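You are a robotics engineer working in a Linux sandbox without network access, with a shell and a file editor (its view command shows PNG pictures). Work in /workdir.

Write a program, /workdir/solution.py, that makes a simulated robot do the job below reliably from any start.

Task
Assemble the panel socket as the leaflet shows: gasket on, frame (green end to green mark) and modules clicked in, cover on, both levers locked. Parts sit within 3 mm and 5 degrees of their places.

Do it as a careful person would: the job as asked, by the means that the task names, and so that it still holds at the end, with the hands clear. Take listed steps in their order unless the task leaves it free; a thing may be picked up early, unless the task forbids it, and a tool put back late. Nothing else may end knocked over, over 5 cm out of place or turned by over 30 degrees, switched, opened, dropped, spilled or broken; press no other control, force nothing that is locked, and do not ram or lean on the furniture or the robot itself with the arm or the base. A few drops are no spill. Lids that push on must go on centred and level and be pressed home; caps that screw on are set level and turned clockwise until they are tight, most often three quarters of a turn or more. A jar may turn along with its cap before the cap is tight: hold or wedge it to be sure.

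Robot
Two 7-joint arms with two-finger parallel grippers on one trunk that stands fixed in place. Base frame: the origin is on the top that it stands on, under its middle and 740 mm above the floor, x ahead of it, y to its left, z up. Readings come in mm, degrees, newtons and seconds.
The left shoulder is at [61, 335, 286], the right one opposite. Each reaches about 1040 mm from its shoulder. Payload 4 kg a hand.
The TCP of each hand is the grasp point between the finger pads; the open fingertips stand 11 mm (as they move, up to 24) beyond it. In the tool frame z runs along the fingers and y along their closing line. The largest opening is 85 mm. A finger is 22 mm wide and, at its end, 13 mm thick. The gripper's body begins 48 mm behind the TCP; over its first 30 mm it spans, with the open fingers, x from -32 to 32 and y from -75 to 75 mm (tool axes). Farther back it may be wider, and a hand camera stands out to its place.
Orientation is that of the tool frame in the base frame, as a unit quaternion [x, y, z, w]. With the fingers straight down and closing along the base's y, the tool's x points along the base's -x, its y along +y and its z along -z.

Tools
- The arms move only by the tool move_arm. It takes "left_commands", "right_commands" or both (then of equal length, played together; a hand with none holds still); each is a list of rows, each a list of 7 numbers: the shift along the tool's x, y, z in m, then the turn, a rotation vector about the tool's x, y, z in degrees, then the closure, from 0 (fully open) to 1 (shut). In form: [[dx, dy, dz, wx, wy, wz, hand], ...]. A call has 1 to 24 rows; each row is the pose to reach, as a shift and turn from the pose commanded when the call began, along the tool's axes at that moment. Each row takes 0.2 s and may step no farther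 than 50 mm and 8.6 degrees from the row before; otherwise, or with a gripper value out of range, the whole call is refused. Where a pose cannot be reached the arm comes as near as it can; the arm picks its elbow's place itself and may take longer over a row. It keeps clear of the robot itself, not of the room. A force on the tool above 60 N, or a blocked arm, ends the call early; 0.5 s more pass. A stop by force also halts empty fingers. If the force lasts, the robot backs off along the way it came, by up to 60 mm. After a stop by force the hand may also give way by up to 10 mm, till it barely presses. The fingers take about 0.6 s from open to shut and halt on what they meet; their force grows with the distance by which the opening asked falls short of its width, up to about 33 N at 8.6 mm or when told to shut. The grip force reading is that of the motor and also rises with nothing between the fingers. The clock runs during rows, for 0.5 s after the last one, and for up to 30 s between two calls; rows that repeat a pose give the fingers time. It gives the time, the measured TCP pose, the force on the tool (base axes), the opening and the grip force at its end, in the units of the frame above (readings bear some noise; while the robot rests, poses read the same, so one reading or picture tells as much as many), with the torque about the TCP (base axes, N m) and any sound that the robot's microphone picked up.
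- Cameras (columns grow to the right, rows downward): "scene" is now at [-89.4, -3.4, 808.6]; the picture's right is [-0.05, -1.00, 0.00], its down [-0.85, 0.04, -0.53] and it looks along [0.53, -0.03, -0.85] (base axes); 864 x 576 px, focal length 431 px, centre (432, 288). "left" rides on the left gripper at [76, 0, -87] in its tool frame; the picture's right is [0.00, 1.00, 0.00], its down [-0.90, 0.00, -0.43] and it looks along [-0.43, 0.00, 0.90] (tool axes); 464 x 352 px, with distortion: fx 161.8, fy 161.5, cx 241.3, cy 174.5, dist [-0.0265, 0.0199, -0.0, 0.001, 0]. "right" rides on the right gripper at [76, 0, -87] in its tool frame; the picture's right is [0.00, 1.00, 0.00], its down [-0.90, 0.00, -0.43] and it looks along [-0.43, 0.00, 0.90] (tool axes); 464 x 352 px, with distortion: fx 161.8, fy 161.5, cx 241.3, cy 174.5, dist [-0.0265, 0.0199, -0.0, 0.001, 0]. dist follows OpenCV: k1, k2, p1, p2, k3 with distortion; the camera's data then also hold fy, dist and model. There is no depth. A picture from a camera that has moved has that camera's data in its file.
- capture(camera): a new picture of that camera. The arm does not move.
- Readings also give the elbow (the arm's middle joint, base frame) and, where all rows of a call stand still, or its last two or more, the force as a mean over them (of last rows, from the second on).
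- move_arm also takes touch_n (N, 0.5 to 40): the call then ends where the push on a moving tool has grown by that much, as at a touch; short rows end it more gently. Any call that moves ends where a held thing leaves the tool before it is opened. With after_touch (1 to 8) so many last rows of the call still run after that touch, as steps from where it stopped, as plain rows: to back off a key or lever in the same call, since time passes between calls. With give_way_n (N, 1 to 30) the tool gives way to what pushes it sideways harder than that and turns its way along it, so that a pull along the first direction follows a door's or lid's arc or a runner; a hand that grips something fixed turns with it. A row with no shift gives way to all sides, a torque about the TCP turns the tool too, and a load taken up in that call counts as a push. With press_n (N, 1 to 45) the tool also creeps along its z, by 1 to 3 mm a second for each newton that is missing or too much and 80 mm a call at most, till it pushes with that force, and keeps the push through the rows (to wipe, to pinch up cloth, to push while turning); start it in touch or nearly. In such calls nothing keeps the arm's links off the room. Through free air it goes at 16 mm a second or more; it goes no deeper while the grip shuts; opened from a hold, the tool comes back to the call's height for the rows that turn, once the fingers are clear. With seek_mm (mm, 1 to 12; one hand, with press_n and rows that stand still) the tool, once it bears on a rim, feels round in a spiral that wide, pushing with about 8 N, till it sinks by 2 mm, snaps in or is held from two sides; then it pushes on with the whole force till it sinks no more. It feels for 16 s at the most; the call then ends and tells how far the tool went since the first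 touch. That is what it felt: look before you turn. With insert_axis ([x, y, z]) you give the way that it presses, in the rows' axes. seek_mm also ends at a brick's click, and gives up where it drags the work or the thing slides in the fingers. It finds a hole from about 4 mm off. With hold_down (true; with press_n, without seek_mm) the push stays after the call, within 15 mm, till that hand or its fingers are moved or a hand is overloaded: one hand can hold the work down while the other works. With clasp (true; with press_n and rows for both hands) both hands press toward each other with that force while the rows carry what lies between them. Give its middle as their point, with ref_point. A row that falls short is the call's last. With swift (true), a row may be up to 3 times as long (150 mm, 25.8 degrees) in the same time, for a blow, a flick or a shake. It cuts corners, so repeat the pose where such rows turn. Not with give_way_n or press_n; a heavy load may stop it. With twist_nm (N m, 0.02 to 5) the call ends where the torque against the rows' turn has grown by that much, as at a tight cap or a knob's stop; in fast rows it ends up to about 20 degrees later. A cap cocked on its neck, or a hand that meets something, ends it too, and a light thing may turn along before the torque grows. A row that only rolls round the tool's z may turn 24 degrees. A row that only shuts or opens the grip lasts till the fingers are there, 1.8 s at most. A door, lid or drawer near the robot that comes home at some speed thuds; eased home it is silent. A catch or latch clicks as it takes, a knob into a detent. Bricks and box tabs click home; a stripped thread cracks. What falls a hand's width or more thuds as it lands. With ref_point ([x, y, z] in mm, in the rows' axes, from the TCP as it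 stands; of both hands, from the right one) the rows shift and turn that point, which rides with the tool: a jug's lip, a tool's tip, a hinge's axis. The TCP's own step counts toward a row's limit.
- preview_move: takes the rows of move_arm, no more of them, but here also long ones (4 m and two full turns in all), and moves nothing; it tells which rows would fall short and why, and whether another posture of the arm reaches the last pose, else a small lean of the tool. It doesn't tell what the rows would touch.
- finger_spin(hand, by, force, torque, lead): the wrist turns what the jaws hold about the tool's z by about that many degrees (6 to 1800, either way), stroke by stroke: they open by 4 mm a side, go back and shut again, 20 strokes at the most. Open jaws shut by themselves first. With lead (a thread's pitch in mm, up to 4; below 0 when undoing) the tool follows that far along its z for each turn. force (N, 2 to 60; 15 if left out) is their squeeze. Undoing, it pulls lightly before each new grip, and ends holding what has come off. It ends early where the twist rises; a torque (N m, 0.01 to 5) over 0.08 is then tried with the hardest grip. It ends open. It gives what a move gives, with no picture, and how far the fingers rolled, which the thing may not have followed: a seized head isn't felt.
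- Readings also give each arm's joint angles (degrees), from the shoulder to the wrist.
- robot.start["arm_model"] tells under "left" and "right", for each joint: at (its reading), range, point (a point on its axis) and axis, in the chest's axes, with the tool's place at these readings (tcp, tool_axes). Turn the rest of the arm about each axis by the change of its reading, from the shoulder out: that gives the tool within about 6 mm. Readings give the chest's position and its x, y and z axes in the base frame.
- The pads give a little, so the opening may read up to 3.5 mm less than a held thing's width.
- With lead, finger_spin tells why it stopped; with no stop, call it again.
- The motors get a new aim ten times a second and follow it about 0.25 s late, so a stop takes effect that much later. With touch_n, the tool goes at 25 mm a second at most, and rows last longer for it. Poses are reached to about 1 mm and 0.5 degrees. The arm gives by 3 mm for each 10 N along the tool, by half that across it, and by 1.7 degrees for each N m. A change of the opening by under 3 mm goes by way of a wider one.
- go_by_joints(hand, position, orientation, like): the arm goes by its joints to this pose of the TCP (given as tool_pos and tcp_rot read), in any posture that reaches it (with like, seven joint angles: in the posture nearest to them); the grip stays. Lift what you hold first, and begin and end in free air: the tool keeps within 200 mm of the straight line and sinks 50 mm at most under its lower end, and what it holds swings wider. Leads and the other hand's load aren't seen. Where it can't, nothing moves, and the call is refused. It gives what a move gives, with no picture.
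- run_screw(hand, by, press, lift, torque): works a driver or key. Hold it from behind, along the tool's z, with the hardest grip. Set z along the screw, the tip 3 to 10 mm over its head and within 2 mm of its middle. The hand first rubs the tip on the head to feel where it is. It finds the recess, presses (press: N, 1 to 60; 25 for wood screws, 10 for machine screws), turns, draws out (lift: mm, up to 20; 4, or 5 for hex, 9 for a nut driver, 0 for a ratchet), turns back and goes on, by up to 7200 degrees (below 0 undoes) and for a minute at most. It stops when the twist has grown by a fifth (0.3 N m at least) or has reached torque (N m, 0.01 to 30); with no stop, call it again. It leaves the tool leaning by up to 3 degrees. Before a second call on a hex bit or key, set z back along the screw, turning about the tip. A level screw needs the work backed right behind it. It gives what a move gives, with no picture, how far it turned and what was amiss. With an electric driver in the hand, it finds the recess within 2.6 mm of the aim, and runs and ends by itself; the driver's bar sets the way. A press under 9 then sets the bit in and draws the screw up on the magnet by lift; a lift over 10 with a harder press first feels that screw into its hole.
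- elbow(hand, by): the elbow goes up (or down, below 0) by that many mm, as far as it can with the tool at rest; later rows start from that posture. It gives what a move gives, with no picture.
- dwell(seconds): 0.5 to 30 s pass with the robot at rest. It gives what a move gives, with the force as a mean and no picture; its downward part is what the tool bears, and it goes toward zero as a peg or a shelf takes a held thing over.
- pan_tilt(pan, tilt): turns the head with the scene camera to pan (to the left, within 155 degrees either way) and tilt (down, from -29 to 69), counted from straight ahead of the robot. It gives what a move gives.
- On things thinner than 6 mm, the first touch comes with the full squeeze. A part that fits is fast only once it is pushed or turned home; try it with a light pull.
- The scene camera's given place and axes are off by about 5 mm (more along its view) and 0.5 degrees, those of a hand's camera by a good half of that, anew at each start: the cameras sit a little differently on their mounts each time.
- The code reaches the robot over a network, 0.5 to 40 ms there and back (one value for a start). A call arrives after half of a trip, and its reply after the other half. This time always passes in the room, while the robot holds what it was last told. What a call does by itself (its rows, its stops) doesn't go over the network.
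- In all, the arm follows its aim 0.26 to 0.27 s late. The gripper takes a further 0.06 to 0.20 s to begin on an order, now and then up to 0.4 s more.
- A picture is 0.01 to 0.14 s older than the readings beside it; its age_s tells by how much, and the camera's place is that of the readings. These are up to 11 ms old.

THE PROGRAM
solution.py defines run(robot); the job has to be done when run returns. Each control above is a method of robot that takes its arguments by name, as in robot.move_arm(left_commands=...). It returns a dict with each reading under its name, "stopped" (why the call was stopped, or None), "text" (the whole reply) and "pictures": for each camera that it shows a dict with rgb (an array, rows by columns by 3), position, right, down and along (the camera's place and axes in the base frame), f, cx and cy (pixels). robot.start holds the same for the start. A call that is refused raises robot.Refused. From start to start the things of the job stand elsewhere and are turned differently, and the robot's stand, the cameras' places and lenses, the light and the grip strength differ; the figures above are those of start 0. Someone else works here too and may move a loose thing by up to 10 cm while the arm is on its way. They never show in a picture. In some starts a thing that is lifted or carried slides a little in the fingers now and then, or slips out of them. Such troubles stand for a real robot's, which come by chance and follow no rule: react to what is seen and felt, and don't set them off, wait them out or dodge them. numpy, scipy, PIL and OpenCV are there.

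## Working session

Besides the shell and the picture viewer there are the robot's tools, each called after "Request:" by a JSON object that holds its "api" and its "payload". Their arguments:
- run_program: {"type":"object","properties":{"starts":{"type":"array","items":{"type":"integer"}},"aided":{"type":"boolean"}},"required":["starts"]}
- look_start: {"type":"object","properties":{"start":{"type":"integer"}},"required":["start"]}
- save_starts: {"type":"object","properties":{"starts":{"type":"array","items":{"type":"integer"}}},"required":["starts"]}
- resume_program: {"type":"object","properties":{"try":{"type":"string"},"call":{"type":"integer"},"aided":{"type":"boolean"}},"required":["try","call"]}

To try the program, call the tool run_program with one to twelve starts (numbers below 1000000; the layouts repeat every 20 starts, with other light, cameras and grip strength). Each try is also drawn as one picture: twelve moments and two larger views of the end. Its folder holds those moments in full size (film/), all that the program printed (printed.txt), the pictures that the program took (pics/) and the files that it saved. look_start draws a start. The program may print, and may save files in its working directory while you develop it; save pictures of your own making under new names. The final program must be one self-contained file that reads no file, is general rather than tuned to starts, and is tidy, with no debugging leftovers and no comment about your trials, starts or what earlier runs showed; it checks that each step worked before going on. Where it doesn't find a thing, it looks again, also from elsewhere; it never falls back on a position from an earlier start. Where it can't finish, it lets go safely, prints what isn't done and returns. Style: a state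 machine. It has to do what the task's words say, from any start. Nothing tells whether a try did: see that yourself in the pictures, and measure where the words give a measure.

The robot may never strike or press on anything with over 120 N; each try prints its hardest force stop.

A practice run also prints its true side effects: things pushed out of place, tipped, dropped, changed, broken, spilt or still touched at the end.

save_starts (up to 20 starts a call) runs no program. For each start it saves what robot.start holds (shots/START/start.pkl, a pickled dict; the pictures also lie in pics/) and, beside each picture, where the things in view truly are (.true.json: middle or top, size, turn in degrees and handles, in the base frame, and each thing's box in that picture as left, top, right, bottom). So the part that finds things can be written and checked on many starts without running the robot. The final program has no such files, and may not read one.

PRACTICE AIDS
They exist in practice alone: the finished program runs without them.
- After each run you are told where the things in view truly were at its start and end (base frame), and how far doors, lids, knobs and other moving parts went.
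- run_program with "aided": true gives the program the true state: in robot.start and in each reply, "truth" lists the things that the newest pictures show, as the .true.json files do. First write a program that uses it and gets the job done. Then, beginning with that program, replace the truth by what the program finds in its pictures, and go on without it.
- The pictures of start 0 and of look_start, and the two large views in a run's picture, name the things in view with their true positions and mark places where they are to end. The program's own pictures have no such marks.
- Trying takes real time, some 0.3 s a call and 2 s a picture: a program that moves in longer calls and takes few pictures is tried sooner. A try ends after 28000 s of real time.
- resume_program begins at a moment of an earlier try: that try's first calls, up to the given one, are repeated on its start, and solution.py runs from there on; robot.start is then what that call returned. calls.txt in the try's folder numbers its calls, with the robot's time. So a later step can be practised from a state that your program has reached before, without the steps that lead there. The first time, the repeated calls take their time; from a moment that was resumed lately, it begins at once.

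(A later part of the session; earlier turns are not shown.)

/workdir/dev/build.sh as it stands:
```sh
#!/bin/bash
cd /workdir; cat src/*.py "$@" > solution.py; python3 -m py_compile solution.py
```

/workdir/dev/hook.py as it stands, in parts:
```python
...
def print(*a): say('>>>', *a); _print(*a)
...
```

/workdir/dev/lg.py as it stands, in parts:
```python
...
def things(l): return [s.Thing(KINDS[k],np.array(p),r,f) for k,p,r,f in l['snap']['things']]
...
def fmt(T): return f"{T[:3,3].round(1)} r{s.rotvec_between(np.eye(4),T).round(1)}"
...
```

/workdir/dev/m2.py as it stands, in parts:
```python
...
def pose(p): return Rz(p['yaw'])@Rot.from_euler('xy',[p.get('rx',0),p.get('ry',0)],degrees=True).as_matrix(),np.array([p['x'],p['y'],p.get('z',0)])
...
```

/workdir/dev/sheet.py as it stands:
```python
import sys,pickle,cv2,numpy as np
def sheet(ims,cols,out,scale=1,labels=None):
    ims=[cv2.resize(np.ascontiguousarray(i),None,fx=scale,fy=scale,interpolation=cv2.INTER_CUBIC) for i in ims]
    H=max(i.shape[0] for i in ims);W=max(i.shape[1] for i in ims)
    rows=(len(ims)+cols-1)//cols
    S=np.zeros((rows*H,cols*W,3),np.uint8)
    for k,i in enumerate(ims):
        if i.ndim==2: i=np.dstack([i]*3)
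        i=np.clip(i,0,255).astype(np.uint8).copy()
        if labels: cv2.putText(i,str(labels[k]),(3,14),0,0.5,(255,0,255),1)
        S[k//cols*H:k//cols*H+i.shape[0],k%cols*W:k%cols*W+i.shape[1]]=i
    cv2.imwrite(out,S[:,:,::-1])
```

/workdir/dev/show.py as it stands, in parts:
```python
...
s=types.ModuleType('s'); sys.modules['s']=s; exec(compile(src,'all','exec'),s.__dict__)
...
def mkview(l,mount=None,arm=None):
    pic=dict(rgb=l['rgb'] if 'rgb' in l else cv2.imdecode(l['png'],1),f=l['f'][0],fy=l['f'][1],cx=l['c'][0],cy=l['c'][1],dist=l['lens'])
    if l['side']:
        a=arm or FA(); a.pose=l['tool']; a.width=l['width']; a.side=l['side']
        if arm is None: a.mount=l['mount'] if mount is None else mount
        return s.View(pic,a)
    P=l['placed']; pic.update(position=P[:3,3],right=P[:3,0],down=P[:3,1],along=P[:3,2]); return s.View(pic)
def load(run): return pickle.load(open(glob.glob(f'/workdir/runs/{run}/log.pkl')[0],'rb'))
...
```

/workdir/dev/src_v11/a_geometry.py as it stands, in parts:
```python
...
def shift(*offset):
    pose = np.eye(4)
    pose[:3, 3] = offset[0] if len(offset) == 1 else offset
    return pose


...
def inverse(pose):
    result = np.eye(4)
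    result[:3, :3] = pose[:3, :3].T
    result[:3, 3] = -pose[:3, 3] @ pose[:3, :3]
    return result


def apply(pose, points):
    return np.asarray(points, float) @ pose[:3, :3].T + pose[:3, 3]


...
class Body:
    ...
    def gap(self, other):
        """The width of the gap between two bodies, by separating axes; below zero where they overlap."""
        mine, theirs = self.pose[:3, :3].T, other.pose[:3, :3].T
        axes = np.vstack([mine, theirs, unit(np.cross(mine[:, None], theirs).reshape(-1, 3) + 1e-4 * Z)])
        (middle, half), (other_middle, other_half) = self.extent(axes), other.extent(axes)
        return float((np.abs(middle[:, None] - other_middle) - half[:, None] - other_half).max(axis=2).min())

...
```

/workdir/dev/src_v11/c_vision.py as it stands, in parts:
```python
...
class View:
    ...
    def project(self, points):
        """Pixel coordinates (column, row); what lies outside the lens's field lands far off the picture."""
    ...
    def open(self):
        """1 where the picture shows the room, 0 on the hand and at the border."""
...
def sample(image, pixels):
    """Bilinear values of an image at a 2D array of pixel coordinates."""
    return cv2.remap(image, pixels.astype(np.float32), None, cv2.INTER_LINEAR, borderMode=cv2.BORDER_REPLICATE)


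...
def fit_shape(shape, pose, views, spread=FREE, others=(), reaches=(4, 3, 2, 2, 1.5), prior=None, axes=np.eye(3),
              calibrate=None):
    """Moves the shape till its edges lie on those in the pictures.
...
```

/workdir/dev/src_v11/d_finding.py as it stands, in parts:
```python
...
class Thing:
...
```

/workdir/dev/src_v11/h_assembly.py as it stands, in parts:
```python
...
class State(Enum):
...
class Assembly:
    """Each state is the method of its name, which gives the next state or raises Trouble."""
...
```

```bash
cd /workdir; cat > dev/stop1.py <<'E'

_done = Assembly.done
def done(self, seat):
    _done(self, seat); return State.FINISH
Assembly.done = done
E
bash dev/build.sh dev/hook.py dev/stop1.py; cat runs/0[23]*/dev.txt | grep -A14 "plan .* INSERT.* w52.0 .*d[3-7]\.[0-9] " | grep "fit check" | sed 's/.*fit check//' | sort -n | awk '{print}' | head -70; cat src/c_vision.py
```

```text
 0.32 [ 0.5 -2.  -1.1] r[ 0.   0.6 -0.5]
 0.45 [-0.2 -0.4  0.4] r[-0.  1. -0.]
 0.47 [ 1.1 -0.5 -2.5] r[ 1.3 -0.4  0.3]
 0.50 [ 0.9 -0.1 -1.8] r[-0.3  1.   0.7]
 0.52 [-0.1  0.2 -0.6] r[0.5 0.2 0.1]
 0.58 [1.5 0.8 2.7] r[-0.1 -3.  -0.1]
 0.60 [ 0.2 -0.  -0.6] r[-0.8 -0.4  0.2]
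 0.60 [ 0.6 -0.1 -0.2] r[1.  0.8 0.4]
 0.60 [-0.5 -0.5 -0.3] r[-1.5  0.1 -0.1]
 0.61 [ 0.7 -0.2 -0.7] r[0.4 0.6 0.3]
 0.62 [-0.1  0.  -1.4] r[-0.2 -1.1  0.6]
 0.63 [ 0.2 -0.3 -1.9] r[ 0.8  0.3 -0.1]
 0.64 [-0.   0.5 -0.4] r[-0.5  0.5  0.3]
 0.64 [-0.6  0.1  1. ] r[0.1 0.1 0.6]
 0.64 [0.7 0.5 2.4] r[-0.1  2.8  0.1]
 0.66 [ 0.8 -0.1 -1.8] r[ 0.5  0.2 -0.1]
 0.67 [ 0.5  0.5 -1.6] r[-0.1  0.5  0. ]
 0.67 [-0.4  0.7 -0.4] r[-0.1  0.1 -0.2]
 0.67 [1.5 0.7 4. ] r[ 0.3 -5.5  0.2]
 0.69 [-0.1  0.  -1.4] r[ 0.3 -0.3  0. ]
 0.69 [-0.2 -0.3 -1.7] r[-0.3 -1.   0.5]
 0.71 [ 0.1 -0.  -0.9] r[ 0.1  0.1 -0. ]
 0.72 [ 0.5 -0.2 -0.5] r[ 0.  -1.1  0. ]
 0.72 [0.2 0.3 0.2] r[ 0.6  0.7 -0.4]
 0.72 [0.5 0.1 0.1] r[-0.2 -0.5  0.4]
 0.73 [-0.5  0.4 -1.4] r[ 0.2  0.6 -0.1]
 0.74 [-0.4 -0.  -1.5] r[0.1 0.2 0. ]
 0.75 [-0.   0.  -1.9] r[ 0.1  0.2 -0.2]
 0.75 [-0.6 -0.3 -0.9] r[-0.1  0.   0. ]
 0.75 [-0.7  0.4 -1.8] r[ 0.2 -0.6 -0.4]
 0.79 [ 0.7 -0.2 -1.4] r[-0.2  1.2  0.2]
 0.79 [-0.1  0.  -1.6] r[-0.5  1.  -0.1]
 0.79 [-0.2 -0.  -1.2] r[ 0.3 -0.3 -0. ]
 0.79 [-0.6  0.1 -0.8] r[-0.3 -0.7  0.2]
 0.79 [1.1 0.2 3.9] r[-0.4  5.1  0.2]
 0.80 [ 0.3 -0.1 -1.7] r[0.2 1.1 0.2]
 0.80 [-0.4 -0.4 -0.3] r[0.5 0.2 0.3]
 0.82 [ 0.1 -0.6 -0.2] r[ 0.3 -0.2  0.3]
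 0.82 [-0.1  0.2 -1.6] r[-0.4 -0.  -0.1]
 0.82 [-0.4 -0.  -1.5] r[-0.   0.2  0. ]
 0.82 [-0.4 -0.4 -1. ] r[-0.7 -0.1 -0.3]
 0.83 [-0.1 -0.2 -1.6] r[-0.3  0.6 -0.4]
 0.83 [-0.6 -0.  -0.4] r[ 1.1  0.3 -0.2]
 0.83 [-1.2  0.6 -0.5] r[ 0.1 -0.8 -0.1]
 0.84 [ 0.3  0.1 -2. ] r[-0.1  0.3 -0. ]
 0.84 [ 0.4  0.2 -0.8] r[1.2 0.1 0.1]
 0.85 [ 0.1 -0.1 -1.7] r[ 0.1 -0.2  0.2]
 0.85 [ 0.4 -0.4 -0.7] r[0.  0.3 0.1]
 0.86 [-0.3 -0.3  0.1] r[-0.3 -0.5 -0.3]
 0.86 [-0.5 -0.1 -1.1] r[ 0.3 -0.2  0.1]
 0.86 [-0.6  0.1 -1.5] r[ 0.1 -0.1  0.1]
 0.86 [-0.7  0.1 -1.5] r[-0.4  0.2 -0.1]
 0.87 [-0.1  0.4 -0.7] r[-0.   0.  -0.2]
 0.88 [ 1.   0.  -0.7] r[-0.2 -0.   0.2]
 0.88 [-0.3  0.  -1.9] r[-0.1  0.4  0.3]
 0.89 [ 0.2 -0.  -1.1] r[-0.2 -0.3 -0.2]
 0.89 [-0.1 -0.2 -1.7] r[-0.1  0.   0.1]
 0.90 [-0.  -0.1 -1.5] r[-0.1  0.1  0.1]
 0.90 [-0.1  0.  -0.9] r[-0.4 -0.1  0.1]
 0.90 [-0.1 -0.5 -1.3] r[-0.4 -1.   0.2]
 0.90 [-0.2  0.3 -0.5] r[-0.1  0.3 -0.2]
 0.90 [-0.5 -0.1 -0.1] r[-0.6 -0.5 -0.2]
 0.91 [-0.5  0.5 -1. ] r[ 0.6  0.2 -0.1]
 0.92 [ 0.6 -0.1 -1.4] r[ 0.8  0.5 -0.1]
 0.92 [-0.2  0.2 -1.2] r[ 0.8  0.5 -0. ]
 0.92 [-0.7  0.  -1.1] r[ 0.6 -0.6  0. ]
 0.93 [-1.   0.3 -0.9] r[ 0.3 -0.2  0.1]
 0.94 [ 0.1  0.2 -2. ] r[-0.1  0.3 -0.1]
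 0.94 [-0.1  0.3 -0.9] r[ 0.1 -0.2  0. ]
 0.94 [-0.1 -0.6 -0.5] r[0.4 0.8 0.3]

# ======================================================================== pictures

NOMINAL_MOUNT = shift(76.3, 0, -86.4) @ turn(-25.54 * Y) @ turn(90 * Z)

COLOURS = {  # ranges of hue, saturation and brightness
    "orange": ((12, 34), (0.45, 1), (0.55, 2)),
    "yellow": ((44, 64), (0.45, 1), (0.6, 2)),
    "green": ((95, 155), (0.35, 1), (0.2, 2)),
    "blue": ((200, 222), (0.42, 1), (0.78, 2)),
    "navy": ((210, 235), (0.35, 1), (0.25, 0.72)),
    "purple": ((252, 290), (0.28, 1), (0.45, 2)),
    "white": ((0, 360), (0, 0.16), (0.82, 2)),
    "grey": ((0, 360), (0, 0.14), (0.62, 0.9)),
    "metal": ((0, 360), (0, 0.16), (0.5, 2)),
    "slate": ((0, 360), (0, 0.2), (0.38, 0.64)),
    "shade": ((0, 360), (0, 0.25), (0.15, 0.72)),
    "black": ((0, 360), (0, 1), (0, 0.5)),
}


def ramp(values, low, high):
    return np.clip((values - low) / (high - low), 0, 1)


def band(values, low, high, fade):
    return ramp(values, low - fade, low) * ramp(-values, -high - fade, -high)


class View:
    """A picture with its camera. A hand camera's pose follows from the tool's pose and its mount."""

    def __init__(self, picture, arm=None):
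        self.rgb = picture["rgb"].astype(np.float32)
        self.focal = np.array([picture["f"], picture.get("fy", picture["f"])])
        self.centre = np.array([picture["cx"], picture["cy"]])
        self.lens = picture.get("dist", np.zeros(5))
        self.maps = {}
        self.arm = arm
        if arm:
            self.tool = arm.pose
            self.hand = Body(gripper_solids(arm.width)[:10], self.tool)
        else:
            self.hand = None
            self.placed = shift(picture["position"])
            axes = np.column_stack([picture["right"], picture["down"], picture["along"]])
            self.placed[:3, :3] = Rotation.from_matrix(axes).as_matrix()

    @property
    def camera(self):
        return self.tool @ self.arm.mount if self.arm else self.placed

    def project(self, points):
        """Pixel coordinates (column, row); what lies outside the lens's field lands far off the picture."""
        local = apply(inverse(self.camera), points)
        depth = np.maximum(local[..., 2], 1.0)
        x, y = np.clip(local[..., 0] / depth, -3, 3), np.clip(local[..., 1] / depth, -3, 3)
        k1, k2, p1, p2, k3 = self.lens
        r2 = np.minimum(x * x + y * y, 4.0)
        scale = np.where(local[..., 2] > 1, 1 + r2 * (k1 + r2 * (k2 + r2 * k3)), 1e3)
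        bent = np.stack([x * scale + 2 * p1 * x * y + p2 * (r2 + 2 * x * x),
                         y * scale + p1 * (r2 + 2 * y * y) + 2 * p2 * x * y], axis=-1)
        return bent * self.focal + self.centre - 0.5

    def inside(self, pixels, border=3):
        limit = np.array(self.rgb.shape[1::-1]) - 1 - border
        return ((pixels > border) & (pixels < limit)).all(axis=-1)

    def shows(self, points, others):
        """Which points lie in the picture with neither the hand nor another thing in front."""
        eye = self.camera[:3, 3]
        shown = self.inside(self.project(points))
        for body in [*others, *([self.hand] if self.hand else [])]:
            shown &= ~body.hides(points, eye, 0.8)
        return shown

    @cached_property
    def open(self):
        """1 where the picture shows the room, 0 on the hand and at the border."""
        mask = np.zeros(self.rgb.shape[:2], np.float32)
        mask[2:-2, 2:-2] = 1
        for solid in self.hand.solids if self.hand else []:
            outline = np.clip(self.project(apply(self.tool, corners(solid))), -999, 999)
            cv2.fillConvexPoly(mask, cv2.convexHull(outline.astype(np.int32)), 0)
        return cv2.erode(mask, np.ones((5, 5)))

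    def ignore(self, points):
        """Takes the pixels round these points out of all searches."""
        pixels = self.project(points)
        columns, rows = pixels[self.inside(pixels, 0)].round().astype(int).T
        mask = np.ones_like(self.open)
        mask[rows, columns] = 0
        self.open *= cv2.erode(mask, np.ones((7, 7)))

    @cached_property
    def tones(self):
        """Hue, saturation and brightness, with the table counted as white."""
        pixels = self.rgb[::3, ::3][self.open[::3, ::3] > 0]
        pale = pixels[np.ptp(pixels, axis=1) < 0.25 * pixels.max(axis=1)]
        table = np.median(pale[pale.sum(axis=1) >= np.percentile(pale.sum(axis=1), 40)], axis=0)
        smooth = cv2.GaussianBlur(self.rgb, (0, 0), 0.7)
        hue, saturation, brightness = cv2.split(cv2.cvtColor(smooth / table, cv2.COLOR_RGB2HSV))
        glare = 0.13 * ramp(table.min(), 236, 252) * (smooth.max(axis=2) < 252)
        return hue, saturation, brightness * (1 - glare)

    @cached_property
    def grain(self):
        """The strength (up to 1) and the doubled angle of the edge at each pixel, as a vector."""
        smooth = cv2.GaussianBlur(self.rgb, (0, 0), 0.7)
        dx, dy = cv2.Sobel(smooth, -1, 1, 0) / 8, cv2.Sobel(smooth, -1, 0, 1) / 8
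        energy = (dx * dx + dy * dy).mean(axis=2)
        level = energy + 0.3 * cv2.dilate(energy, np.ones((5, 5))) + 5
        return np.dstack([(dx * dx - dy * dy).mean(axis=2), 2 * (dx * dy).mean(axis=2)]) / level[..., None]

    @cached_property
    def busy(self):
        """How much edges of several directions meet round each pixel, from 0 to 1."""
        strength = cv2.GaussianBlur(np.linalg.norm(self.grain, axis=2), (0, 0), 6)
        mixed = strength - np.linalg.norm(cv2.GaussianBlur(self.grain, (0, 0), 6), axis=2)
        return ramp(mixed, 0.02, 0.25)

    def edge_map(self, blur):
        if blur not in self.maps:
            self.maps[blur] = cv2.GaussianBlur(self.grain, (0, 0), blur) * np.hypot(1, blur * 0.8)
        return self.maps[blur]

    def paint(self, colour):
        """How much each pixel is of the named colour, from 0 to 1."""
        if colour not in self.maps:
            hue, saturation, brightness = self.tones
            if colour == "print":
                share = ramp(cv2.GaussianBlur(np.linalg.norm(self.grain, axis=2), (0, 0), 4), 0.1, 0.3)
            elif colour == "ink":
                share = ramp(-cv2.GaussianBlur(brightness, (0, 0), 1.5), -0.85, -0.65) * self.paint("print")
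            elif colour == "cord":  # thin, and darker than what lies on both sides
                beside = cv2.morphologyEx(brightness, cv2.MORPH_CLOSE, np.ones((9, 9))) + 1e-3
                share = ramp(1 - brightness / beside, 0.1, 0.35) * ramp(0.35 * beside - brightness, -0.27, -0.15)
            elif colour == "barred":
                share = ramp(cv2.GaussianBlur(self.paint("black"), (0, 0), 3), 0.1, 0.35) * self.paint("print")
            else:
                hues, saturations, brightnesses = COLOURS[colour]
                share = band(hue, *hues, 8) * band(saturation, *saturations, 0.1) * band(brightness, *brightnesses, 0.1)
            self.maps[colour] = share.astype(np.float32)
        return self.maps[colour]

    def smear(self, colour, blur):
        """The colour's share; that of thin lines is widened, so that a pose which is a little off still meets them."""
        if colour != "cord":
            return self.paint(colour)
        if (colour, blur) not in self.maps:
            widened = cv2.GaussianBlur(self.paint(colour), (0, 0), blur) * np.hypot(1, blur / 2)
            self.maps[colour, blur] = np.minimum(widened, 1)
        return self.maps[colour, blur]

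    def edges_of(self, shape, pose, others):
        """The edge points that show: their indices, places, pixels and inward normals in the picture."""
        eye = self.camera[:3, 3]
        facing = np.einsum("nfk,nk->nf", shape.faces, unit(apply(inverse(pose), eye) - shape.point))
        outline = (facing.max(axis=1) > 0.03) & (facing.min(axis=1) < 0.03)
        crease = (facing.min(axis=1) > 0.12) & ~shape.outline_only
        index = np.flatnonzero(outline | crease)
        points = apply(pose, shape.point[index])
        keep = self.shows(points, others) & ~Body(shape.solids, pose).hides(points, eye, -0.6)
        index, points = index[keep], points[keep]
        pixels = self.project(points)
        run = self.project(points + shape.along[index] @ pose[:3, :3].T) - pixels
        normals = unit(run[:, ::-1] * [1, -1])
        inward = self.project(points + shape.inward[index] @ pose[:3, :3].T) - pixels
        normals *= np.where((inward * normals).sum(axis=1) < 0, -1, 1)[:, None]
        return index, points, pixels, normals

    def find_edges(self, pixels, normals, contrast, reach):
        """For each pixel, the offset along its normal of the likeliest edge nearby, and that edge's strength."""
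        steps = np.arange(-reach - 1, reach + 1.01, 0.25)
        lines = pixels[:, None] + steps[:, None] * normals[:, None]
        sideways = normals[:, None, ::-1] * [1, -1]
        profile = np.mean([sample(self.rgb, lines + k * sideways) for k in (-1, 0, 1)], axis=0)
        change = profile[:, 6:] - profile[:, :-6]
        steps = steps[3:-3]
        slope = np.linalg.norm(change, axis=2)
        peak = (slope[:, 1:-1] >= slope[:, :-2]) & (slope[:, 1:-1] > slope[:, 2:])
        peak &= change[:, 1:-1].sum(axis=2) * contrast[:, None] >= 0
        strength = np.where(peak, slope[:, 1:-1], 0)
        best = np.argmax(np.sqrt(strength) * np.exp(-(steps[1:-1] / reach) ** 2), axis=1)
        rows = np.arange(len(best))
        before, top, after = (slope[rows, best + k] for k in range(3))
        between = np.clip(0.5 * (before - after) / (before - 2 * top + after - 1e-6), -1, 1)
        return steps[best + 1] + 0.25 * between, strength[rows, best]

    def slopes(self, points, normals):
        """How many pixels each point moves along its normal for a millimetre along each base axis."""
        pixels = self.project(points)
        return np.column_stack([((self.project(points + 0.1 * axis) - pixels) * normals).sum(axis=1) * 10
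                                for axis in (X, Y, Z)])


def sample(image, pixels):
    """Bilinear values of an image at a 2D array of pixel coordinates."""
    return cv2.remap(image, pixels.astype(np.float32), None, cv2.INTER_LINEAR, borderMode=cv2.BORDER_REPLICATE)


# ======================================================================== fitting shapes to pictures

FREE = np.array([20, 20, 20, 20, 20, 20.0])
LEVEL = np.array([20, 20, 0.05, 0.02, 0.02, 20])
MOUNT_SPREAD = np.array([3, 3, 5, 0.4, 0.4, 0.4])
FROM_COARSE = (24, 20, 16, 12, 10, 8, 6, 4, 3, 2, 2, 1.5)


@dataclass
class Fit:
    pose: np.ndarray
    support: float
    enclosure: float


def fit_shape(shape, pose, views, spread=FREE, others=(), reaches=(4, 3, 2, 2, 1.5), prior=None, axes=np.eye(3),
              calibrate=None):
    """Moves the shape till its edges lie on those in the pictures.

    spread is how far (mm, degrees, in the given axes) it is expected to be from the prior pose. With
    calibrate, that arm's camera mount is fitted as well. support is the share of edge points that were
    met, and enclosure tells whether these lie on several sides of the shape.
    """
    prior = pose if prior is None else prior
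    stiffness = np.zeros((12, 12))
    stiffness[:3, :3] = stiffness[3:6, 3:6] = axes.T
    stiffness[:6] /= spread[:, None]
    stiffness[6:, 6:] = np.diag(1 / MOUNT_SPREAD)
    for reach in reaches:
        middle = apply(pose, shape.middle)
        rows, offsets, strengths, sides = [], [], [], []
        for view in views:
            index, points, pixels, normals = view.edges_of(shape, pose, others)
            if len(index) == 0:
                continue
            offset, strength = view.find_edges(pixels, normals, shape.contrast[index], reach)
            slopes = view.slopes(points, normals)
            row = np.zeros((len(index), 12))
            row[:, :3], row[:, 3:6] = slopes, np.radians(np.cross(points - middle, slopes))
            if calibrate and view.arm is calibrate:
                camera = view.camera
                row[:, 6:9] = -slopes @ camera[:3, :3]
                row[:, 9:] = -np.radians(np.cross(points - camera[:3, 3], slopes)) @ camera[:3, :3]
            rows.append(row)
            offsets.append(offset)
            strengths.append(strength)
            sides.append(unit(slopes * [1, 1, 0]))
        if not rows:
            return Fit(pose, 0.0, 0.0)
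        rows, offsets = np.vstack(rows), np.concatenate(offsets)
        trust = np.clip((np.concatenate(strengths) - 4) / 12, 0, 1)
        drift = np.zeros(12)
        drift[:6] = [*(middle - apply(prior, shape.middle)), *rotvec_between(prior, pose)]
        if calibrate:
            moved = inverse(NOMINAL_MOUNT) @ calibrate.mount
            drift[6:] = [*moved[:3, 3], *rotvec_between(np.eye(4), moved)]
        step = np.zeros(12)
        for scale in (reach / 2, reach / 3, reach / 4, reach / 4):
            weights = 0.5 * trust / (1 + ((offsets - rows @ step) / scale) ** 2)
            step = np.linalg.solve(rows.T @ (weights[:, None] * rows) + stiffness.T @ stiffness,
                                   rows.T @ (weights * offsets) - stiffness.T @ stiffness @ drift)
        pose = shift(step[:3]) @ turn_about(middle, step[3:6]) @ pose
        if calibrate:
            calibrate.mount = calibrate.mount @ shift(step[6:9]) @ turn(step[9:])
    met = trust * np.exp(-((offsets - rows @ step) / 0.9) ** 2)
    level = [axis for axis in pose[:3, :3].T if abs(axis[2]) < abs(pose[2, :3]).max()]
    on_side = np.maximum(np.vstack(sides) @ np.transpose([*level, *np.negative(level)]) - 0.4, 0)
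    by_side = np.sort(met @ on_side / (on_side.sum(axis=0) + 1))
    return Fit(pose, float(met.mean()), float(min(1, by_side[1] / 0.45)))
```

Request:
{"api": "run_program", "payload": {"starts": [144,106], "aided": true}}

```text
start 144: the program ran to its end; ended at 243 s after 155 calls; force stops 0; side effects: none; picture: runs/048_start144/film.png
truly, at the start (base frame, mm): gasket middle [214.0, 196.0, 17.0], turned 139.0 degrees; socket cover middle [70.0, 162.0, 24.0], turned 62.0 degrees; module frame middle [331.0, 259.0, 11.0], turned -45.0 degrees; orange power module middle [449.0, 80.0, 17.0], turned 44.0 degrees; white signal module middle [375.0, -66.0, 17.0], turned -51.0 degrees; blue air module middle [321.0, -95.0, 17.0], turned 65.0 degrees; white signal module middle [640.0, -72.0, 17.0], turned -20.0 degrees; purple data module middle [422.0, -96.0, 17.0], turned 43.0 degrees; yellow brake module middle [518.0, -276.0, 17.0], turned 143.0 degrees; leaflet middle [269.0, -262.0, 133.0], turned 128.0 degrees; left locking lever middle [441.0, -17.0, 52.0], turned to 45.0 degrees (shut 0.0, open 45.0); module stand middle [534.0, -152.0, 6.0], turned 135.0 degrees; right locking lever middle [337.0, 87.0, 52.0], turned to 45.0 degrees (shut 0.0, open 45.0)
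truly, at the end (base frame, mm): gasket middle [389.0, 36.0, 65.0], turned 135.0 degrees; socket cover middle [70.0, 162.0, 24.0], turned 62.0 degrees; module frame middle [331.0, 259.0, 11.0], turned -45.0 degrees; orange power module middle [449.0, 80.0, 17.0], turned 44.0 degrees; white signal module middle [375.0, -66.0, 17.0], turned -51.0 degrees; blue air module middle [321.0, -95.0, 17.0], turned 65.0 degrees; white signal module middle [640.0, -72.0, 17.0], turned -20.0 degrees; purple data module middle [422.0, -96.0, 17.0], turned 43.0 degrees; yellow brake module middle [518.0, -276.0, 17.0], turned 143.0 degrees; connector hood middle [424.0, -719.0, 28.0], turned 140.0 degrees; bench bin middle [467.0, -693.0, 43.0], turned 135.0 degrees; connector hood middle [497.0, -654.0, 28.0], turned 130.0 degrees
truly, parts that move: left locking lever turns from 0 (shut) to 45 (open) degrees: 45 at the start, 45 to 45 on the way, 45 at the end; right locking lever turns from 0 (shut) to 45 (open) degrees: 45 at the start, 45 to 45 on the way, 45 at the end
Not done: frame, orange module, white module, blue module, white module, purple module, yellow module, cover, lever at the green end, lever at the plain end
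troubles 0 moves 0 cpu43 429 MB

start 106: the program ran to its end; ended at 227 s after 148 calls; force stops 0; side effects: none; picture: runs/048_start106/film.png
truly, at the start (base frame, mm): gasket middle [326.0, 190.0, 17.0], turned 129.0 degrees; socket cover middle [241.0, 35.0, 31.0], turned -85.0 degrees; module frame middle [351.0, -54.0, 11.0], turned -50.0 degrees; orange power module middle [698.0, -237.0, 17.0], turned -146.0 degrees; white signal module middle [629.0, -27.0, 17.0], turned 70.0 degrees; blue air module middle [486.0, 128.0, 17.0], turned -173.0 degrees; white signal module middle [602.0, -288.0, 17.0], turned -102.0 degrees; purple data module middle [562.0, 86.0, 17.0], turned 180.0 degrees; yellow brake module middle [463.0, -94.0, 17.0], turned 83.0 degrees; right locking lever middle [408.0, 87.0, 52.0], turned to 45.0 degrees (shut 0.0, open 45.0); leaflet middle [269.0, -264.0, 133.0], turned 135.0 degrees; left locking lever middle [511.0, -17.0, 52.0], turned to 45.0 degrees (shut 0.0, open 45.0); ribbed parts board middle [261.0, 136.0, 7.0], turned 129.0 degrees; module stand middle [605.0, -152.0, 6.0], turned 135.0 degrees
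truly, at the end (base frame, mm): gasket middle [459.0, 36.0, 65.0], turned 135.0 degrees; socket cover middle [241.0, 35.0, 31.0], turned -85.0 degrees; module frame middle [351.0, -54.0, 11.0], turned -50.0 degrees; orange power module middle [698.0, -237.0, 17.0], turned -146.0 degrees; white signal module middle [629.0, -27.0, 17.0], turned 70.0 degrees; blue air module middle [486.0, 128.0, 17.0], turned -173.0 degrees; white signal module middle [602.0, -288.0, 17.0], turned -102.0 degrees; purple data module middle [562.0, 86.0, 17.0], turned 180.0 degrees; yellow brake module middle [463.0, -94.0, 17.0], turned 83.0 degrees; connector hood middle [494.0, -719.0, 28.0], turned 140.0 degrees
truly, parts that move: right locking lever turns from 0 (shut) to 45 (open) degrees: 45 at the start, 45 to 45 on the way, 45 at the end; left locking lever turns from 0 (shut) to 45 (open) degrees: 45 at the start, 45 to 45 on the way, 45 at the end
Not done: frame, orange module, white module, blue module, white module, purple module, yellow module, cover, lever at the green end, lever at the plain end
troubles 0 moves 0 cpu47 429 MB
```

```bash
cd /workdir; for r in runs/048_start144 runs/048_start106; do echo $r; grep "socket \[" $r/dev.txt | cut -c1-250; awk '/CHOOSE gasket/{f=1} f' $r/dev.txt | cut -c1-200 | head -30; done
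```

```text
runs/048_start144
[77 112s] socket [388.7  35.1   0. ] r[ -0.    0.  134.9] ['[-1.7 -1.  -0.1] r[-0.1 -0.   0.5]', '[-0.8  1.5  4.2] r[ 0.   0.1 -0.1]'] gfowbwpyc
[110 155s] CHOOSE gasket cpu40
[119 195s]   look gasket 0.81 [237.  11.  16.] tilt0 err[-0.1 -0.6 -0.6] tilt0 2
[121 199s]   plan right INSERT cost0.7 g0.6 p0.0 w52.0 open68.0 d7.0 lean0 slide[0. 0. 0.]
[123 200s]     fit grasp 0.79 [-0.1 -0.4 -0. ] r[ 0. -0. -0.]
[129 208s]     in hand [-0.5  0.1  0.5] r[-0.  -0.5  0.1] w51.9 sup0.93/0.93 err[ 0.4 -0.8 -0.7] tilt0
[134 214s]     in hand [-0.   0.1  0.1] r[-0.1 -0.  -0. ] w51.9 sup0.90/0.90 err[ 1.  -0.4 -1.3] tilt0
[137 219s]     down to 3.3 [ 1.5 -1.7  0.7] [-0.3 -1. ]
[149 230s]     fit check 0.68 [ 0.3 -0.5 -1.7] r[-0.3  1.2 -0.3]
[149 230s]    check -> FINISH err[-0.3 -0.9 -0.5] tilt0
[153 239s]     elbow right 30 [39. 50. 27.] [ 0.2  0.  -0.1] [-106.   20.  -59.   78.   17.   91.   74.] 
[155 243s] >>> Not done: frame, orange module, white module, blue module, white module, purple module, yellow module, cover, lever at the green end, lever at the plain end
[155 243s] >>> troubles 0 moves 0 cpu43 429 MB
runs/048_start106
[76 107s] socket [459.7  35.6   0. ] r[ -0.    0.  135.1] ['[-2.8 -0.7 -3.5] r[-0.   0.2 -0.1]', '[-1.6  1.7  6.2] r[ 0.  0. -0.]'] gfowbwpyc
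[106 146s] CHOOSE gasket cpu45
[114 184s]   look gasket 0.80 [203. -15.  17.] tilt0 err[ 0.4 -0.1 -0.5] tilt0 2
[116 189s]   plan right INSERT cost0.8 g0.6 p0.0 w52.0 open68.0 d7.0 lean0 slide[0. 0. 0.]
[118 190s]     fit grasp 0.82 [ 0.3  0.1 -0. ] r[0.  0.  0.2]
[123 197s]     in hand [-0.2 -0.3  0.3] r[-0.  -0.5 -0.1] w52.3 sup0.83/0.83 err[-0.  -0.2 -0.7] tilt0
[127 201s]     in hand [-0.   0.   0.2] r[-0.  0. -0.] w52.3 sup0.81/0.81 err[-0.5 -0.6 -0.8] tilt1
[132 208s]     down to 3.2 [-0.1 -0.8 -0.3] [ 0.3 -0.2]
[143 218s]     fit check 0.78 [ 0.7 -0.7 -1.6] r[-0.1  1.2 -0. ]
[143 218s]    check -> FINISH err[ 0.7 -0.4 -0.5] tilt0
[148 227s] >>> Not done: frame, orange module, white module, blue module, white module, purple module, yellow module, cover, lever at the green end, lever at the plain end
[148 227s] >>> troubles 0 moves 0 cpu47 429 MB
```

```bash
cd /workdir/dev; export OMP_NUM_THREADS=1; sed -n 12,30p show.py; cat > q4.py <<'E'
from lg import *
import json,os,glob
def pic(f):
    d=json.load(open(f[:-3]+'json')); d=d.get('camera_data',d)
    P=s.shift(d['position']); P[:3,:3]=s.Rotation.from_matrix(np.column_stack([d['right'],d['down'],d['along']])).as_matrix(); return d,P
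fl=lambda run:sorted(glob.glob(f'/workdir/runs/{run}/pics/*_right.png'),key=lambda f:int(os.path.basename(f).split('_')[0]))
tiles=[]
for ref,run in (('048_start144','047_start144'),('048_start106','041_start106')):
    L=[l for l in pickle.load(open(f'/workdir/runs/{ref}/log.pkl','rb')) if l['side']=='right']; l=L[-1]
    Gm=s.inverse(l['tool'])@pic(fl(ref)[-1])[1]; T=things(l); seat=T[0].pose@s.shift(0,0,62)
    V=[]
    for f in fl(run):
        n=int(os.path.basename(f).split('_')[0])
        if not 170<n<270: continue
        d,P=pic(f); loc=s.apply(s.inverse(T[0].pose),P[:3,3])
        if np.hypot(*loc[:2])>70 or not 200<loc[2]<225: continue
        m=dict(l); m['tool']=P@s.inverse(Gm); m['rgb']=cv2.imread(f)[...,::-1]; m['width']=85; V.append((n,mkview(m)))
    print(run,[n for n,_ in V])
    for (n,a),(m,b) in zip(V[::2],V[1::2]):
        g=s.Thing(s.GASKET_KIND,seat); others=[x for x in [s.ROBOT]+[t.body for t in T if t.kind is not s.GASKET_KIND] if x.gap(g.body)>-1]
        fit=s.fit_shape(s.GASKET,seat,[a,b],s.FREE/8,others); print(n,m,round(fit.support,2),fmt(s.inverse(seat)@fit.pose))
    for n,v in V[:2]:
        u,w=np.meshgrid(np.linspace(-100,100,640),np.linspace(50,-50,320)); px=v.project(s.apply(seat,np.stack([u,w,0*u+5],-1))); tiles.append(s.sample(v.rgb,px)[...,::-1].clip(0,255).astype(np.uint8))
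cv2.imwrite('/tmp/w.png',np.vstack([np.hstack(tiles[:2]),np.hstack(tiles[2:])]))
E
python3 q4.py; cd ..; grep -H -A3 -E "fit check 0.(67 \[1.5 0.7|79 \[1.1 0.2|58 \[1.5|64 \[0.7 0.5|32 \[|47 \[ 1.1)" runs/0*/dev.txt | cut -c1-170
```

```text
    if l['side']:
        a=arm or FA(); a.pose=l['tool']; a.width=l['width']; a.side=l['side']
        if arm is None: a.mount=l['mount'] if mount is None else mount
        return s.View(pic,a)
    P=l['placed']; pic.update(position=P[:3,3],right=P[:3,0],down=P[:3,1],along=P[:3,2]); return s.View(pic)
def load(run): return pickle.load(open(glob.glob(f'/workdir/runs/{run}/log.pkl')[0],'rb'))
def overlay(v,items,crop=None,S=3,hand=False):
    x0,y0,x1,y1=crop or (0,0,v.rgb.shape[1],v.rgb.shape[0])
    im=cv2.resize(v.rgb[y0:y1,x0:x1].astype(np.uint8),None,fx=S,fy=S,interpolation=cv2.INTER_CUBIC)
    tr=lambda q:(int(round((q[0]+.5-x0)*S-.5)),int(round((q[1]+.5-y0)*S-.5)))
    for shape,T in items:
        for q in v.edges_of(shape,T,[])[2]: cv2.circle(im,tr(q),1 if S>2 else 0,(255,0,255),-1)
    if hand:
        for b in v.hand.solids:
            c=s.apply(v.tool,s.surface_points(b,2)); 
            h=cv2.convexHull(np.array([tr(q) for q in np.clip(v.project(c),-500,1000)],np.int32)); cv2.polylines(im,[h],True,(0,255,0),1)
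    return im
import truth as TR
def dataset():
047_start144 [175, 199, 203, 227, 232]
175 199 0.87 [ 0.5 -0.5  2. ] r[-1.7  3.   0.3]
203 227 0.66 [ 1.  -2.1 -1.1] r[-0.1  4.6 -0.3]
041_start106 [201, 206, 228, 232]
201 206 0.64 [ 1.1 -0.  -1.9] r[-0.3  1.5 -0.6]
228 232 0.78 [ 0.5  0.4 -0.8] r[ 0.3 -0.1  0.1]
runs/028_start43/dev.txt:[166 264s]     fit check 0.32 [ 0.5 -2.  -1.1] r[ 0.   0.6 -0.5]
runs/028_start43/dev.txt-[166 264s] >>> check: the gasket doesn't sit in its place
runs/028_start43/dev.txt-[172 276s]    recover -> CHOOSE 
runs/028_start43/dev.txt-[172 276s] CHOOSE gasket cpu66
--
runs/028_start50/dev.txt:[170 269s]     fit check 0.67 [1.5 0.7 4. ] r[ 0.3 -5.5  0.2]
runs/028_start50/dev.txt-[170 269s] >>> check: the gasket doesn't sit in its place
runs/028_start50/dev.txt-[177 282s]    recover -> CHOOSE 
runs/028_start50/dev.txt-[177 282s] CHOOSE gasket cpu67
--
runs/028_start50/dev.txt:[194 305s]     fit check 0.58 [1.5 0.8 2.7] r[-0.1 -3.  -0.1]
runs/028_start50/dev.txt-[194 305s] >>> check: the gasket doesn't sit in its place
runs/028_start50/dev.txt-[201 318s]    recover -> CHOOSE 
runs/028_start50/dev.txt-[201 318s] CHOOSE gasket cpu73
--
runs/031_start70/dev.txt:[141 259s]     fit check 0.47 [ 1.1 -0.5 -2.5] r[ 1.3 -0.4  0.3]
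runs/031_start70/dev.txt-[141 259s] >>> check: the gasket doesn't sit in its place
runs/031_start70/dev.txt-[147 272s]    recover -> CHOOSE 
runs/031_start70/dev.txt-[147 272s] CHOOSE gasket cpu70
--
runs/035_start90/dev.txt:[202 337s]     fit check 0.64 [0.7 0.5 2.4] r[-0.1  2.8  0.1]
runs/035_start90/dev.txt-[202 337s] >>> check: the gasket doesn't sit in its place
runs/035_start90/dev.txt-[209 351s]    recover -> CHOOSE 
runs/035_start90/dev.txt-[209 351s] CHOOSE gasket cpu103
--
runs/035_start90/dev.txt:[228 373s]     fit check 0.79 [1.1 0.2 3.9] r[-0.4  5.1  0.2]
runs/035_start90/dev.txt-[228 373s] >>> check: the gasket doesn't sit in its place
runs/035_start90/dev.txt-[235 384s]    recover -> CHOOSE 
runs/035_start90/dev.txt-[235 384s] CHOOSE gasket cpu107
```

View /tmp/w.png

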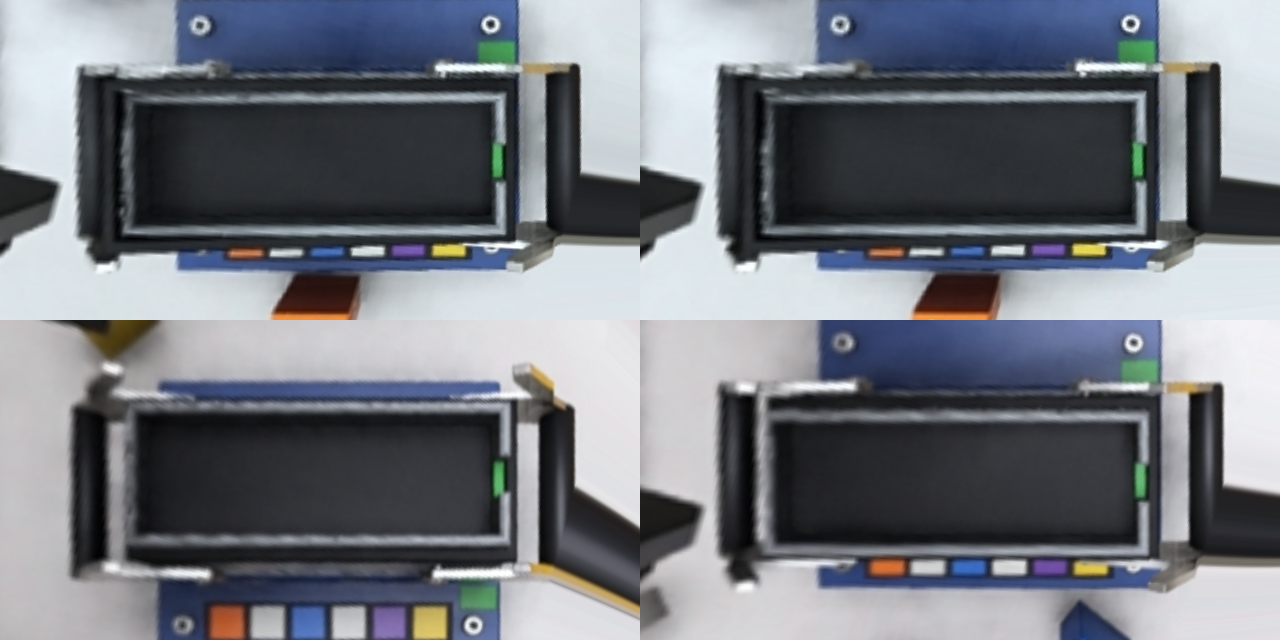

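```bash
cd /workdir; for r in 028_start50 035_start90; do echo $r; awk '/CHOOSE gasket/{f=1} /CHOOSE frame/{f=0} f' runs/$r/dev.txt | cut -c1-170 | head -48; done; ls runs/047_start144/pics/*_right.png | sed 's/.*\///;s/_right.png//' | sort -n | awk '$1>120 && $1<290' | tr '\n' ' '; sed -n 125,160p runs/047_start144/calls.txt | tr '\n' ';'
```

```text
028_start50
[125 194s] CHOOSE gasket cpu63
[135 226s]   look gasket 0.64 [299. -56.  16.] tilt0 err[-3.1 -1.6 -0.5] tilt0 2
[138 233s]   plan left INSERT cost1.5 g0.6 p0.0 w52.0 open68.0 d7.0 lean0 slide[0. 0. 0.]
[140 234s]     fit grasp 0.76 [ 2.7  0.2 -0. ] r[-0.  -0.   0.1]
[149 246s]     in hand [-1.8  2.   0.4] r[-0.1 -0.8  0. ] w52.2 sup0.73/0.73 err[-1.8  1.2 -0.4] tilt0
[153 250s]     in hand [-0.2  0.2  0.4] r[ 0.1 -0.3 -0.1] w52.2 sup0.73/0.73 err[-1.1  1.9 -0.7] tilt1
[157 256s]     down to 4.8 [-0.4  1.1  5.2] [ 0.2 -0.1]
[158 258s]     down to 4.8 [-0.5  1.5  7.7] [ 0.1 -0.2]
[170 269s]     fit check 0.67 [1.5 0.7 4. ] r[ 0.3 -5.5  0.2]
[170 269s] >>> check: the gasket doesn't sit in its place
[177 282s]    recover -> CHOOSE 
[177 282s] CHOOSE gasket cpu67
[186 294s]   look gasket 0.70 [ 1.  1. 69.] tilt7 err[-0.3  3.1 -1.9] tilt6 2
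[194 305s]     fit check 0.58 [1.5 0.8 2.7] r[-0.1 -3.  -0.1]
[194 305s] >>> check: the gasket doesn't sit in its place
[201 318s]    recover -> CHOOSE 
[201 318s] CHOOSE gasket cpu73
[210 329s]   look gasket 0.68 [ 1.  1. 69.] tilt7 err[-0.3  3.2 -1.6] tilt6 2
[218 338s]     fit check 0.66 [1.5 0.7 4.1] r[ 0.2 -5.4  0.2]
[218 338s] >>> check: the gasket doesn't sit in its place
[224 350s]    recover -> CHOOSE 
[224 350s] CHOOSE gasket cpu78
[235 364s]   look gasket 0.73 [ 1.  1. 69.] tilt7 err[-0.2  3.1 -2. ] tilt6 2
[237 368s]   plan left INSERT cost1.3 g0.6 p0.7 w52.0 open68.0 d7.0 lean7 slide[0. 0. 0.]
[239 369s]     fit grasp 0.84 [ 1.8 -0.3 -0.2] r[-0. -0. -0.]
[247 380s]     in hand [-0.8  1.9  0.2] r[-0.2 -0.2 -0. ] w52.0 sup0.76/0.76 err[ 1.1  3.8 -0.2] tilt7
[252 384s]     in hand [-0.   0.1  0.3] r[ 0.   0.4 -0.1] w52.0 sup0.84/0.84 err[ 0.5  3.1 -1.4] tilt1
[255 389s]     down to 6.5 [-0.8  0.5  3.7] [-0.3 -1. ]
[256 390s]     down to 4.0 [-1.6  2.   5.6] [-0.2 -0.7]
[257 392s]     down to 3.9 [-2.   2.4  6.9] [-0.2 -0.7]
[267 401s]     fit check 0.64 [-0.6  0.1  1. ] r[0.1 0.1 0.6]
[267 401s]    check -> CHOOSE err[ 0.2  4.7 -5.5] tilt6
035_start90
[102 140s] CHOOSE gasket cpu60
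[110 178s]   look gasket 0.76 [300. -54.  16.] tilt0 err[-0.7  0.3 -0.5] tilt0 2
[112 183s]   plan left INSERT cost1.5 g0.6 p0.0 w52.0 open68.0 d7.0 lean0 slide[0. 0. 0.]
[114 184s]     fit grasp 0.78 [-1.  -0.6 -0. ] r[ 0.  0. -0.]
[119 192s]     in hand [-0.4 -0.   0.4] r[-0.  -0.2 -0. ] w52.0 sup0.83/0.83 err[ 0.  -0.6 -0.7] tilt0
[121 194s]     move_arm thud 
[121 194s] DROP gasket 2 12 [261. -48.  96.]
[123 196s] >>> insert: dropped
[124 197s] >>> recover: the gasket has been dropped
[131 208s]    recover -> CHOOSE 
[131 208s] CHOOSE gasket cpu63
[157 247s]     found 0.63 t180 err[-0.3 -0.2 -0.6] tilt0 | 0.10 t14 err[-239.1 -174.6   51.8] tilt0 | 0.10 t99 err[-167.6  -89.9   91.6] tilt0
[174 301s]     found 0.76 t180 err[-0.4 -0.3 -0.5] tilt0
[174 301s]    search -> ORIENT 
[174 301s]   look gasket 0.76 [301. -53.  16.] tilt0 err[-0.4 -0.3 -0.5] tilt0 3
[176 307s]   plan left INSERT cost1.7 g0.9 p0.0 w52.0 open68.0 d7.0 lean0 slide[0. 0. 0.]
[178 308s]     fit grasp 0.75 [-0.7 -0.6 -0. ] r[ 0.  0. -0.]
[184 317s]     in hand [-0.7  0.   0.2] r[-0.  -0.3 -0.1] w51.9 sup0.84/0.84 err[-0.1 -0.9 -1.2] tilt0
[188 322s]     in hand [-0.   0.   0.3] r[-0.   0.4  0. ] w51.9 sup0.78/0.78 err[-0.4 -0.9 -1. ] tilt0
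[191 327s]     down to 4.6 [-0.4 -1.7  2.8] [-0.4 -0. ]
[192 328s]     down to 3.1 [-0.4 -2.8  2.8] [-0.8 -0.1]
[202 337s]     fit check 0.64 [0.7 0.5 2.4] r[-0.1  2.8  0.1]
[202 337s] >>> check: the gasket doesn't sit in its place
[209 351s]    recover -> CHOOSE 
[209 351s] CHOOSE gasket cpu103
[219 364s]   look gasket 0.63 [ 1.  0. 69.] tilt6 err[ 0.1  1.1 -1.4] tilt5 2
[228 373s]     fit check 0.79 [1.1 0.2 3.9] r[-0.4  5.1  0.2]
[228 373s] >>> check: the gasket doesn't sit in its place
[235 384s]    recover -> CHOOSE 
[235 384s] CHOOSE gasket cpu107
[244 396s]   look gasket 0.67 [ 1.  0. 69.] tilt6 err[-0.1  0.9 -1.5] tilt5 2
[253 406s]     fit check 0.76 [0.9 0.4 4.1] r[-0.   5.4  0.1]
[253 406s] >>> check: the gasket doesn't sit in its place
[260 418s]    recover -> CHOOSE 
[260 418s] CHOOSE gasket cpu112
[269 430s]   look gasket 0.65 [ 1.  0. 69.] tilt6 err[-0.   1.1 -1.4] tilt5 2
[272 437s]     elbow left 33 [-38. -39.  28.] [ 0.3 -0.3  0.2] [ 23.  45. -27.  81.  16.  58.  84.] 
[272 437s]   plan left INSERT cost1.2 g0.6 p0.5 w52.0 open68.0 d7.0 lean6 slide[0. 0. 0.]
[274 438s]     fit grasp 0.78 [-0.2 -0.6 -0. ] r[-0.  -0.   0.2]
[279 446s]     in hand [-0.6 -0.1 -0.2] r[ 0.  -0.3 -0.3] w51.7 sup0.79/0.79 err[ 1.2  0.8 -1.6] tilt5
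[283 449s]     in hand [0.  0.  0.1] r[ 0.  -0.7  0. ] w51.7 sup0.77/0.77 err[ 0.8  0.5 -1.2] tilt0
[285 453s]     down to 2.7 [1.  1.7 0.7] [ 0.4 -0.3]
[295 462s]     fit check 0.69 [-0.2 -0.3 -1.7] r[-0.3 -1.   0.5]
[295 462s]    check -> CHOOSE err[ 0.4 -0.1 -0.5] tilt0
125 130 135 141 145 152 156 169 175 189 195 199 203 216 222 227 232 239 243 247 262 266 271 276 281 286 125 207.3 s move_arm;126 208.3 s dwell;127 208.3 s capture;128 208.6 s preview_move;129 211.6 s move_arm;130 212.6 s dwell;131 212.7 s capture;132 214.1 s move_arm;133 215.1 s move_arm;134 216.1 s move_arm;135 218.6 s move_arm;136 220.0 s move_arm;137 221.6 s move_arm;138 222.7 s move_arm;139 223.0 s preview_move;140 225.4 s move_arm;141 226.3 s move_arm;142 227.4 s dwell;143 227.4 s capture;144 227.7 s preview_move;145 229.6 s move_arm;146 230.6 s move_arm;147 231.6 s dwell;148 231.7 s capture;149 232.7 s dwell;150 233.9 s move_arm;151 234.1 s preview_move;152 239.5 s move_arm;153 240.7 s move_arm;154 241.6 s move_arm;155 245.8 s go_by_joints;156 246.2 s preview_move;157 251.5 s move_arm;158 252.9 s move_arm;159 253.9 s move_arm;160 254.9 s dwell;
```

```bash
cd /workdir; bash dev/build.sh; cmp solution.py runs/047_start140/solution.py && echo same-as-047
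```

```text
same-as-047
```

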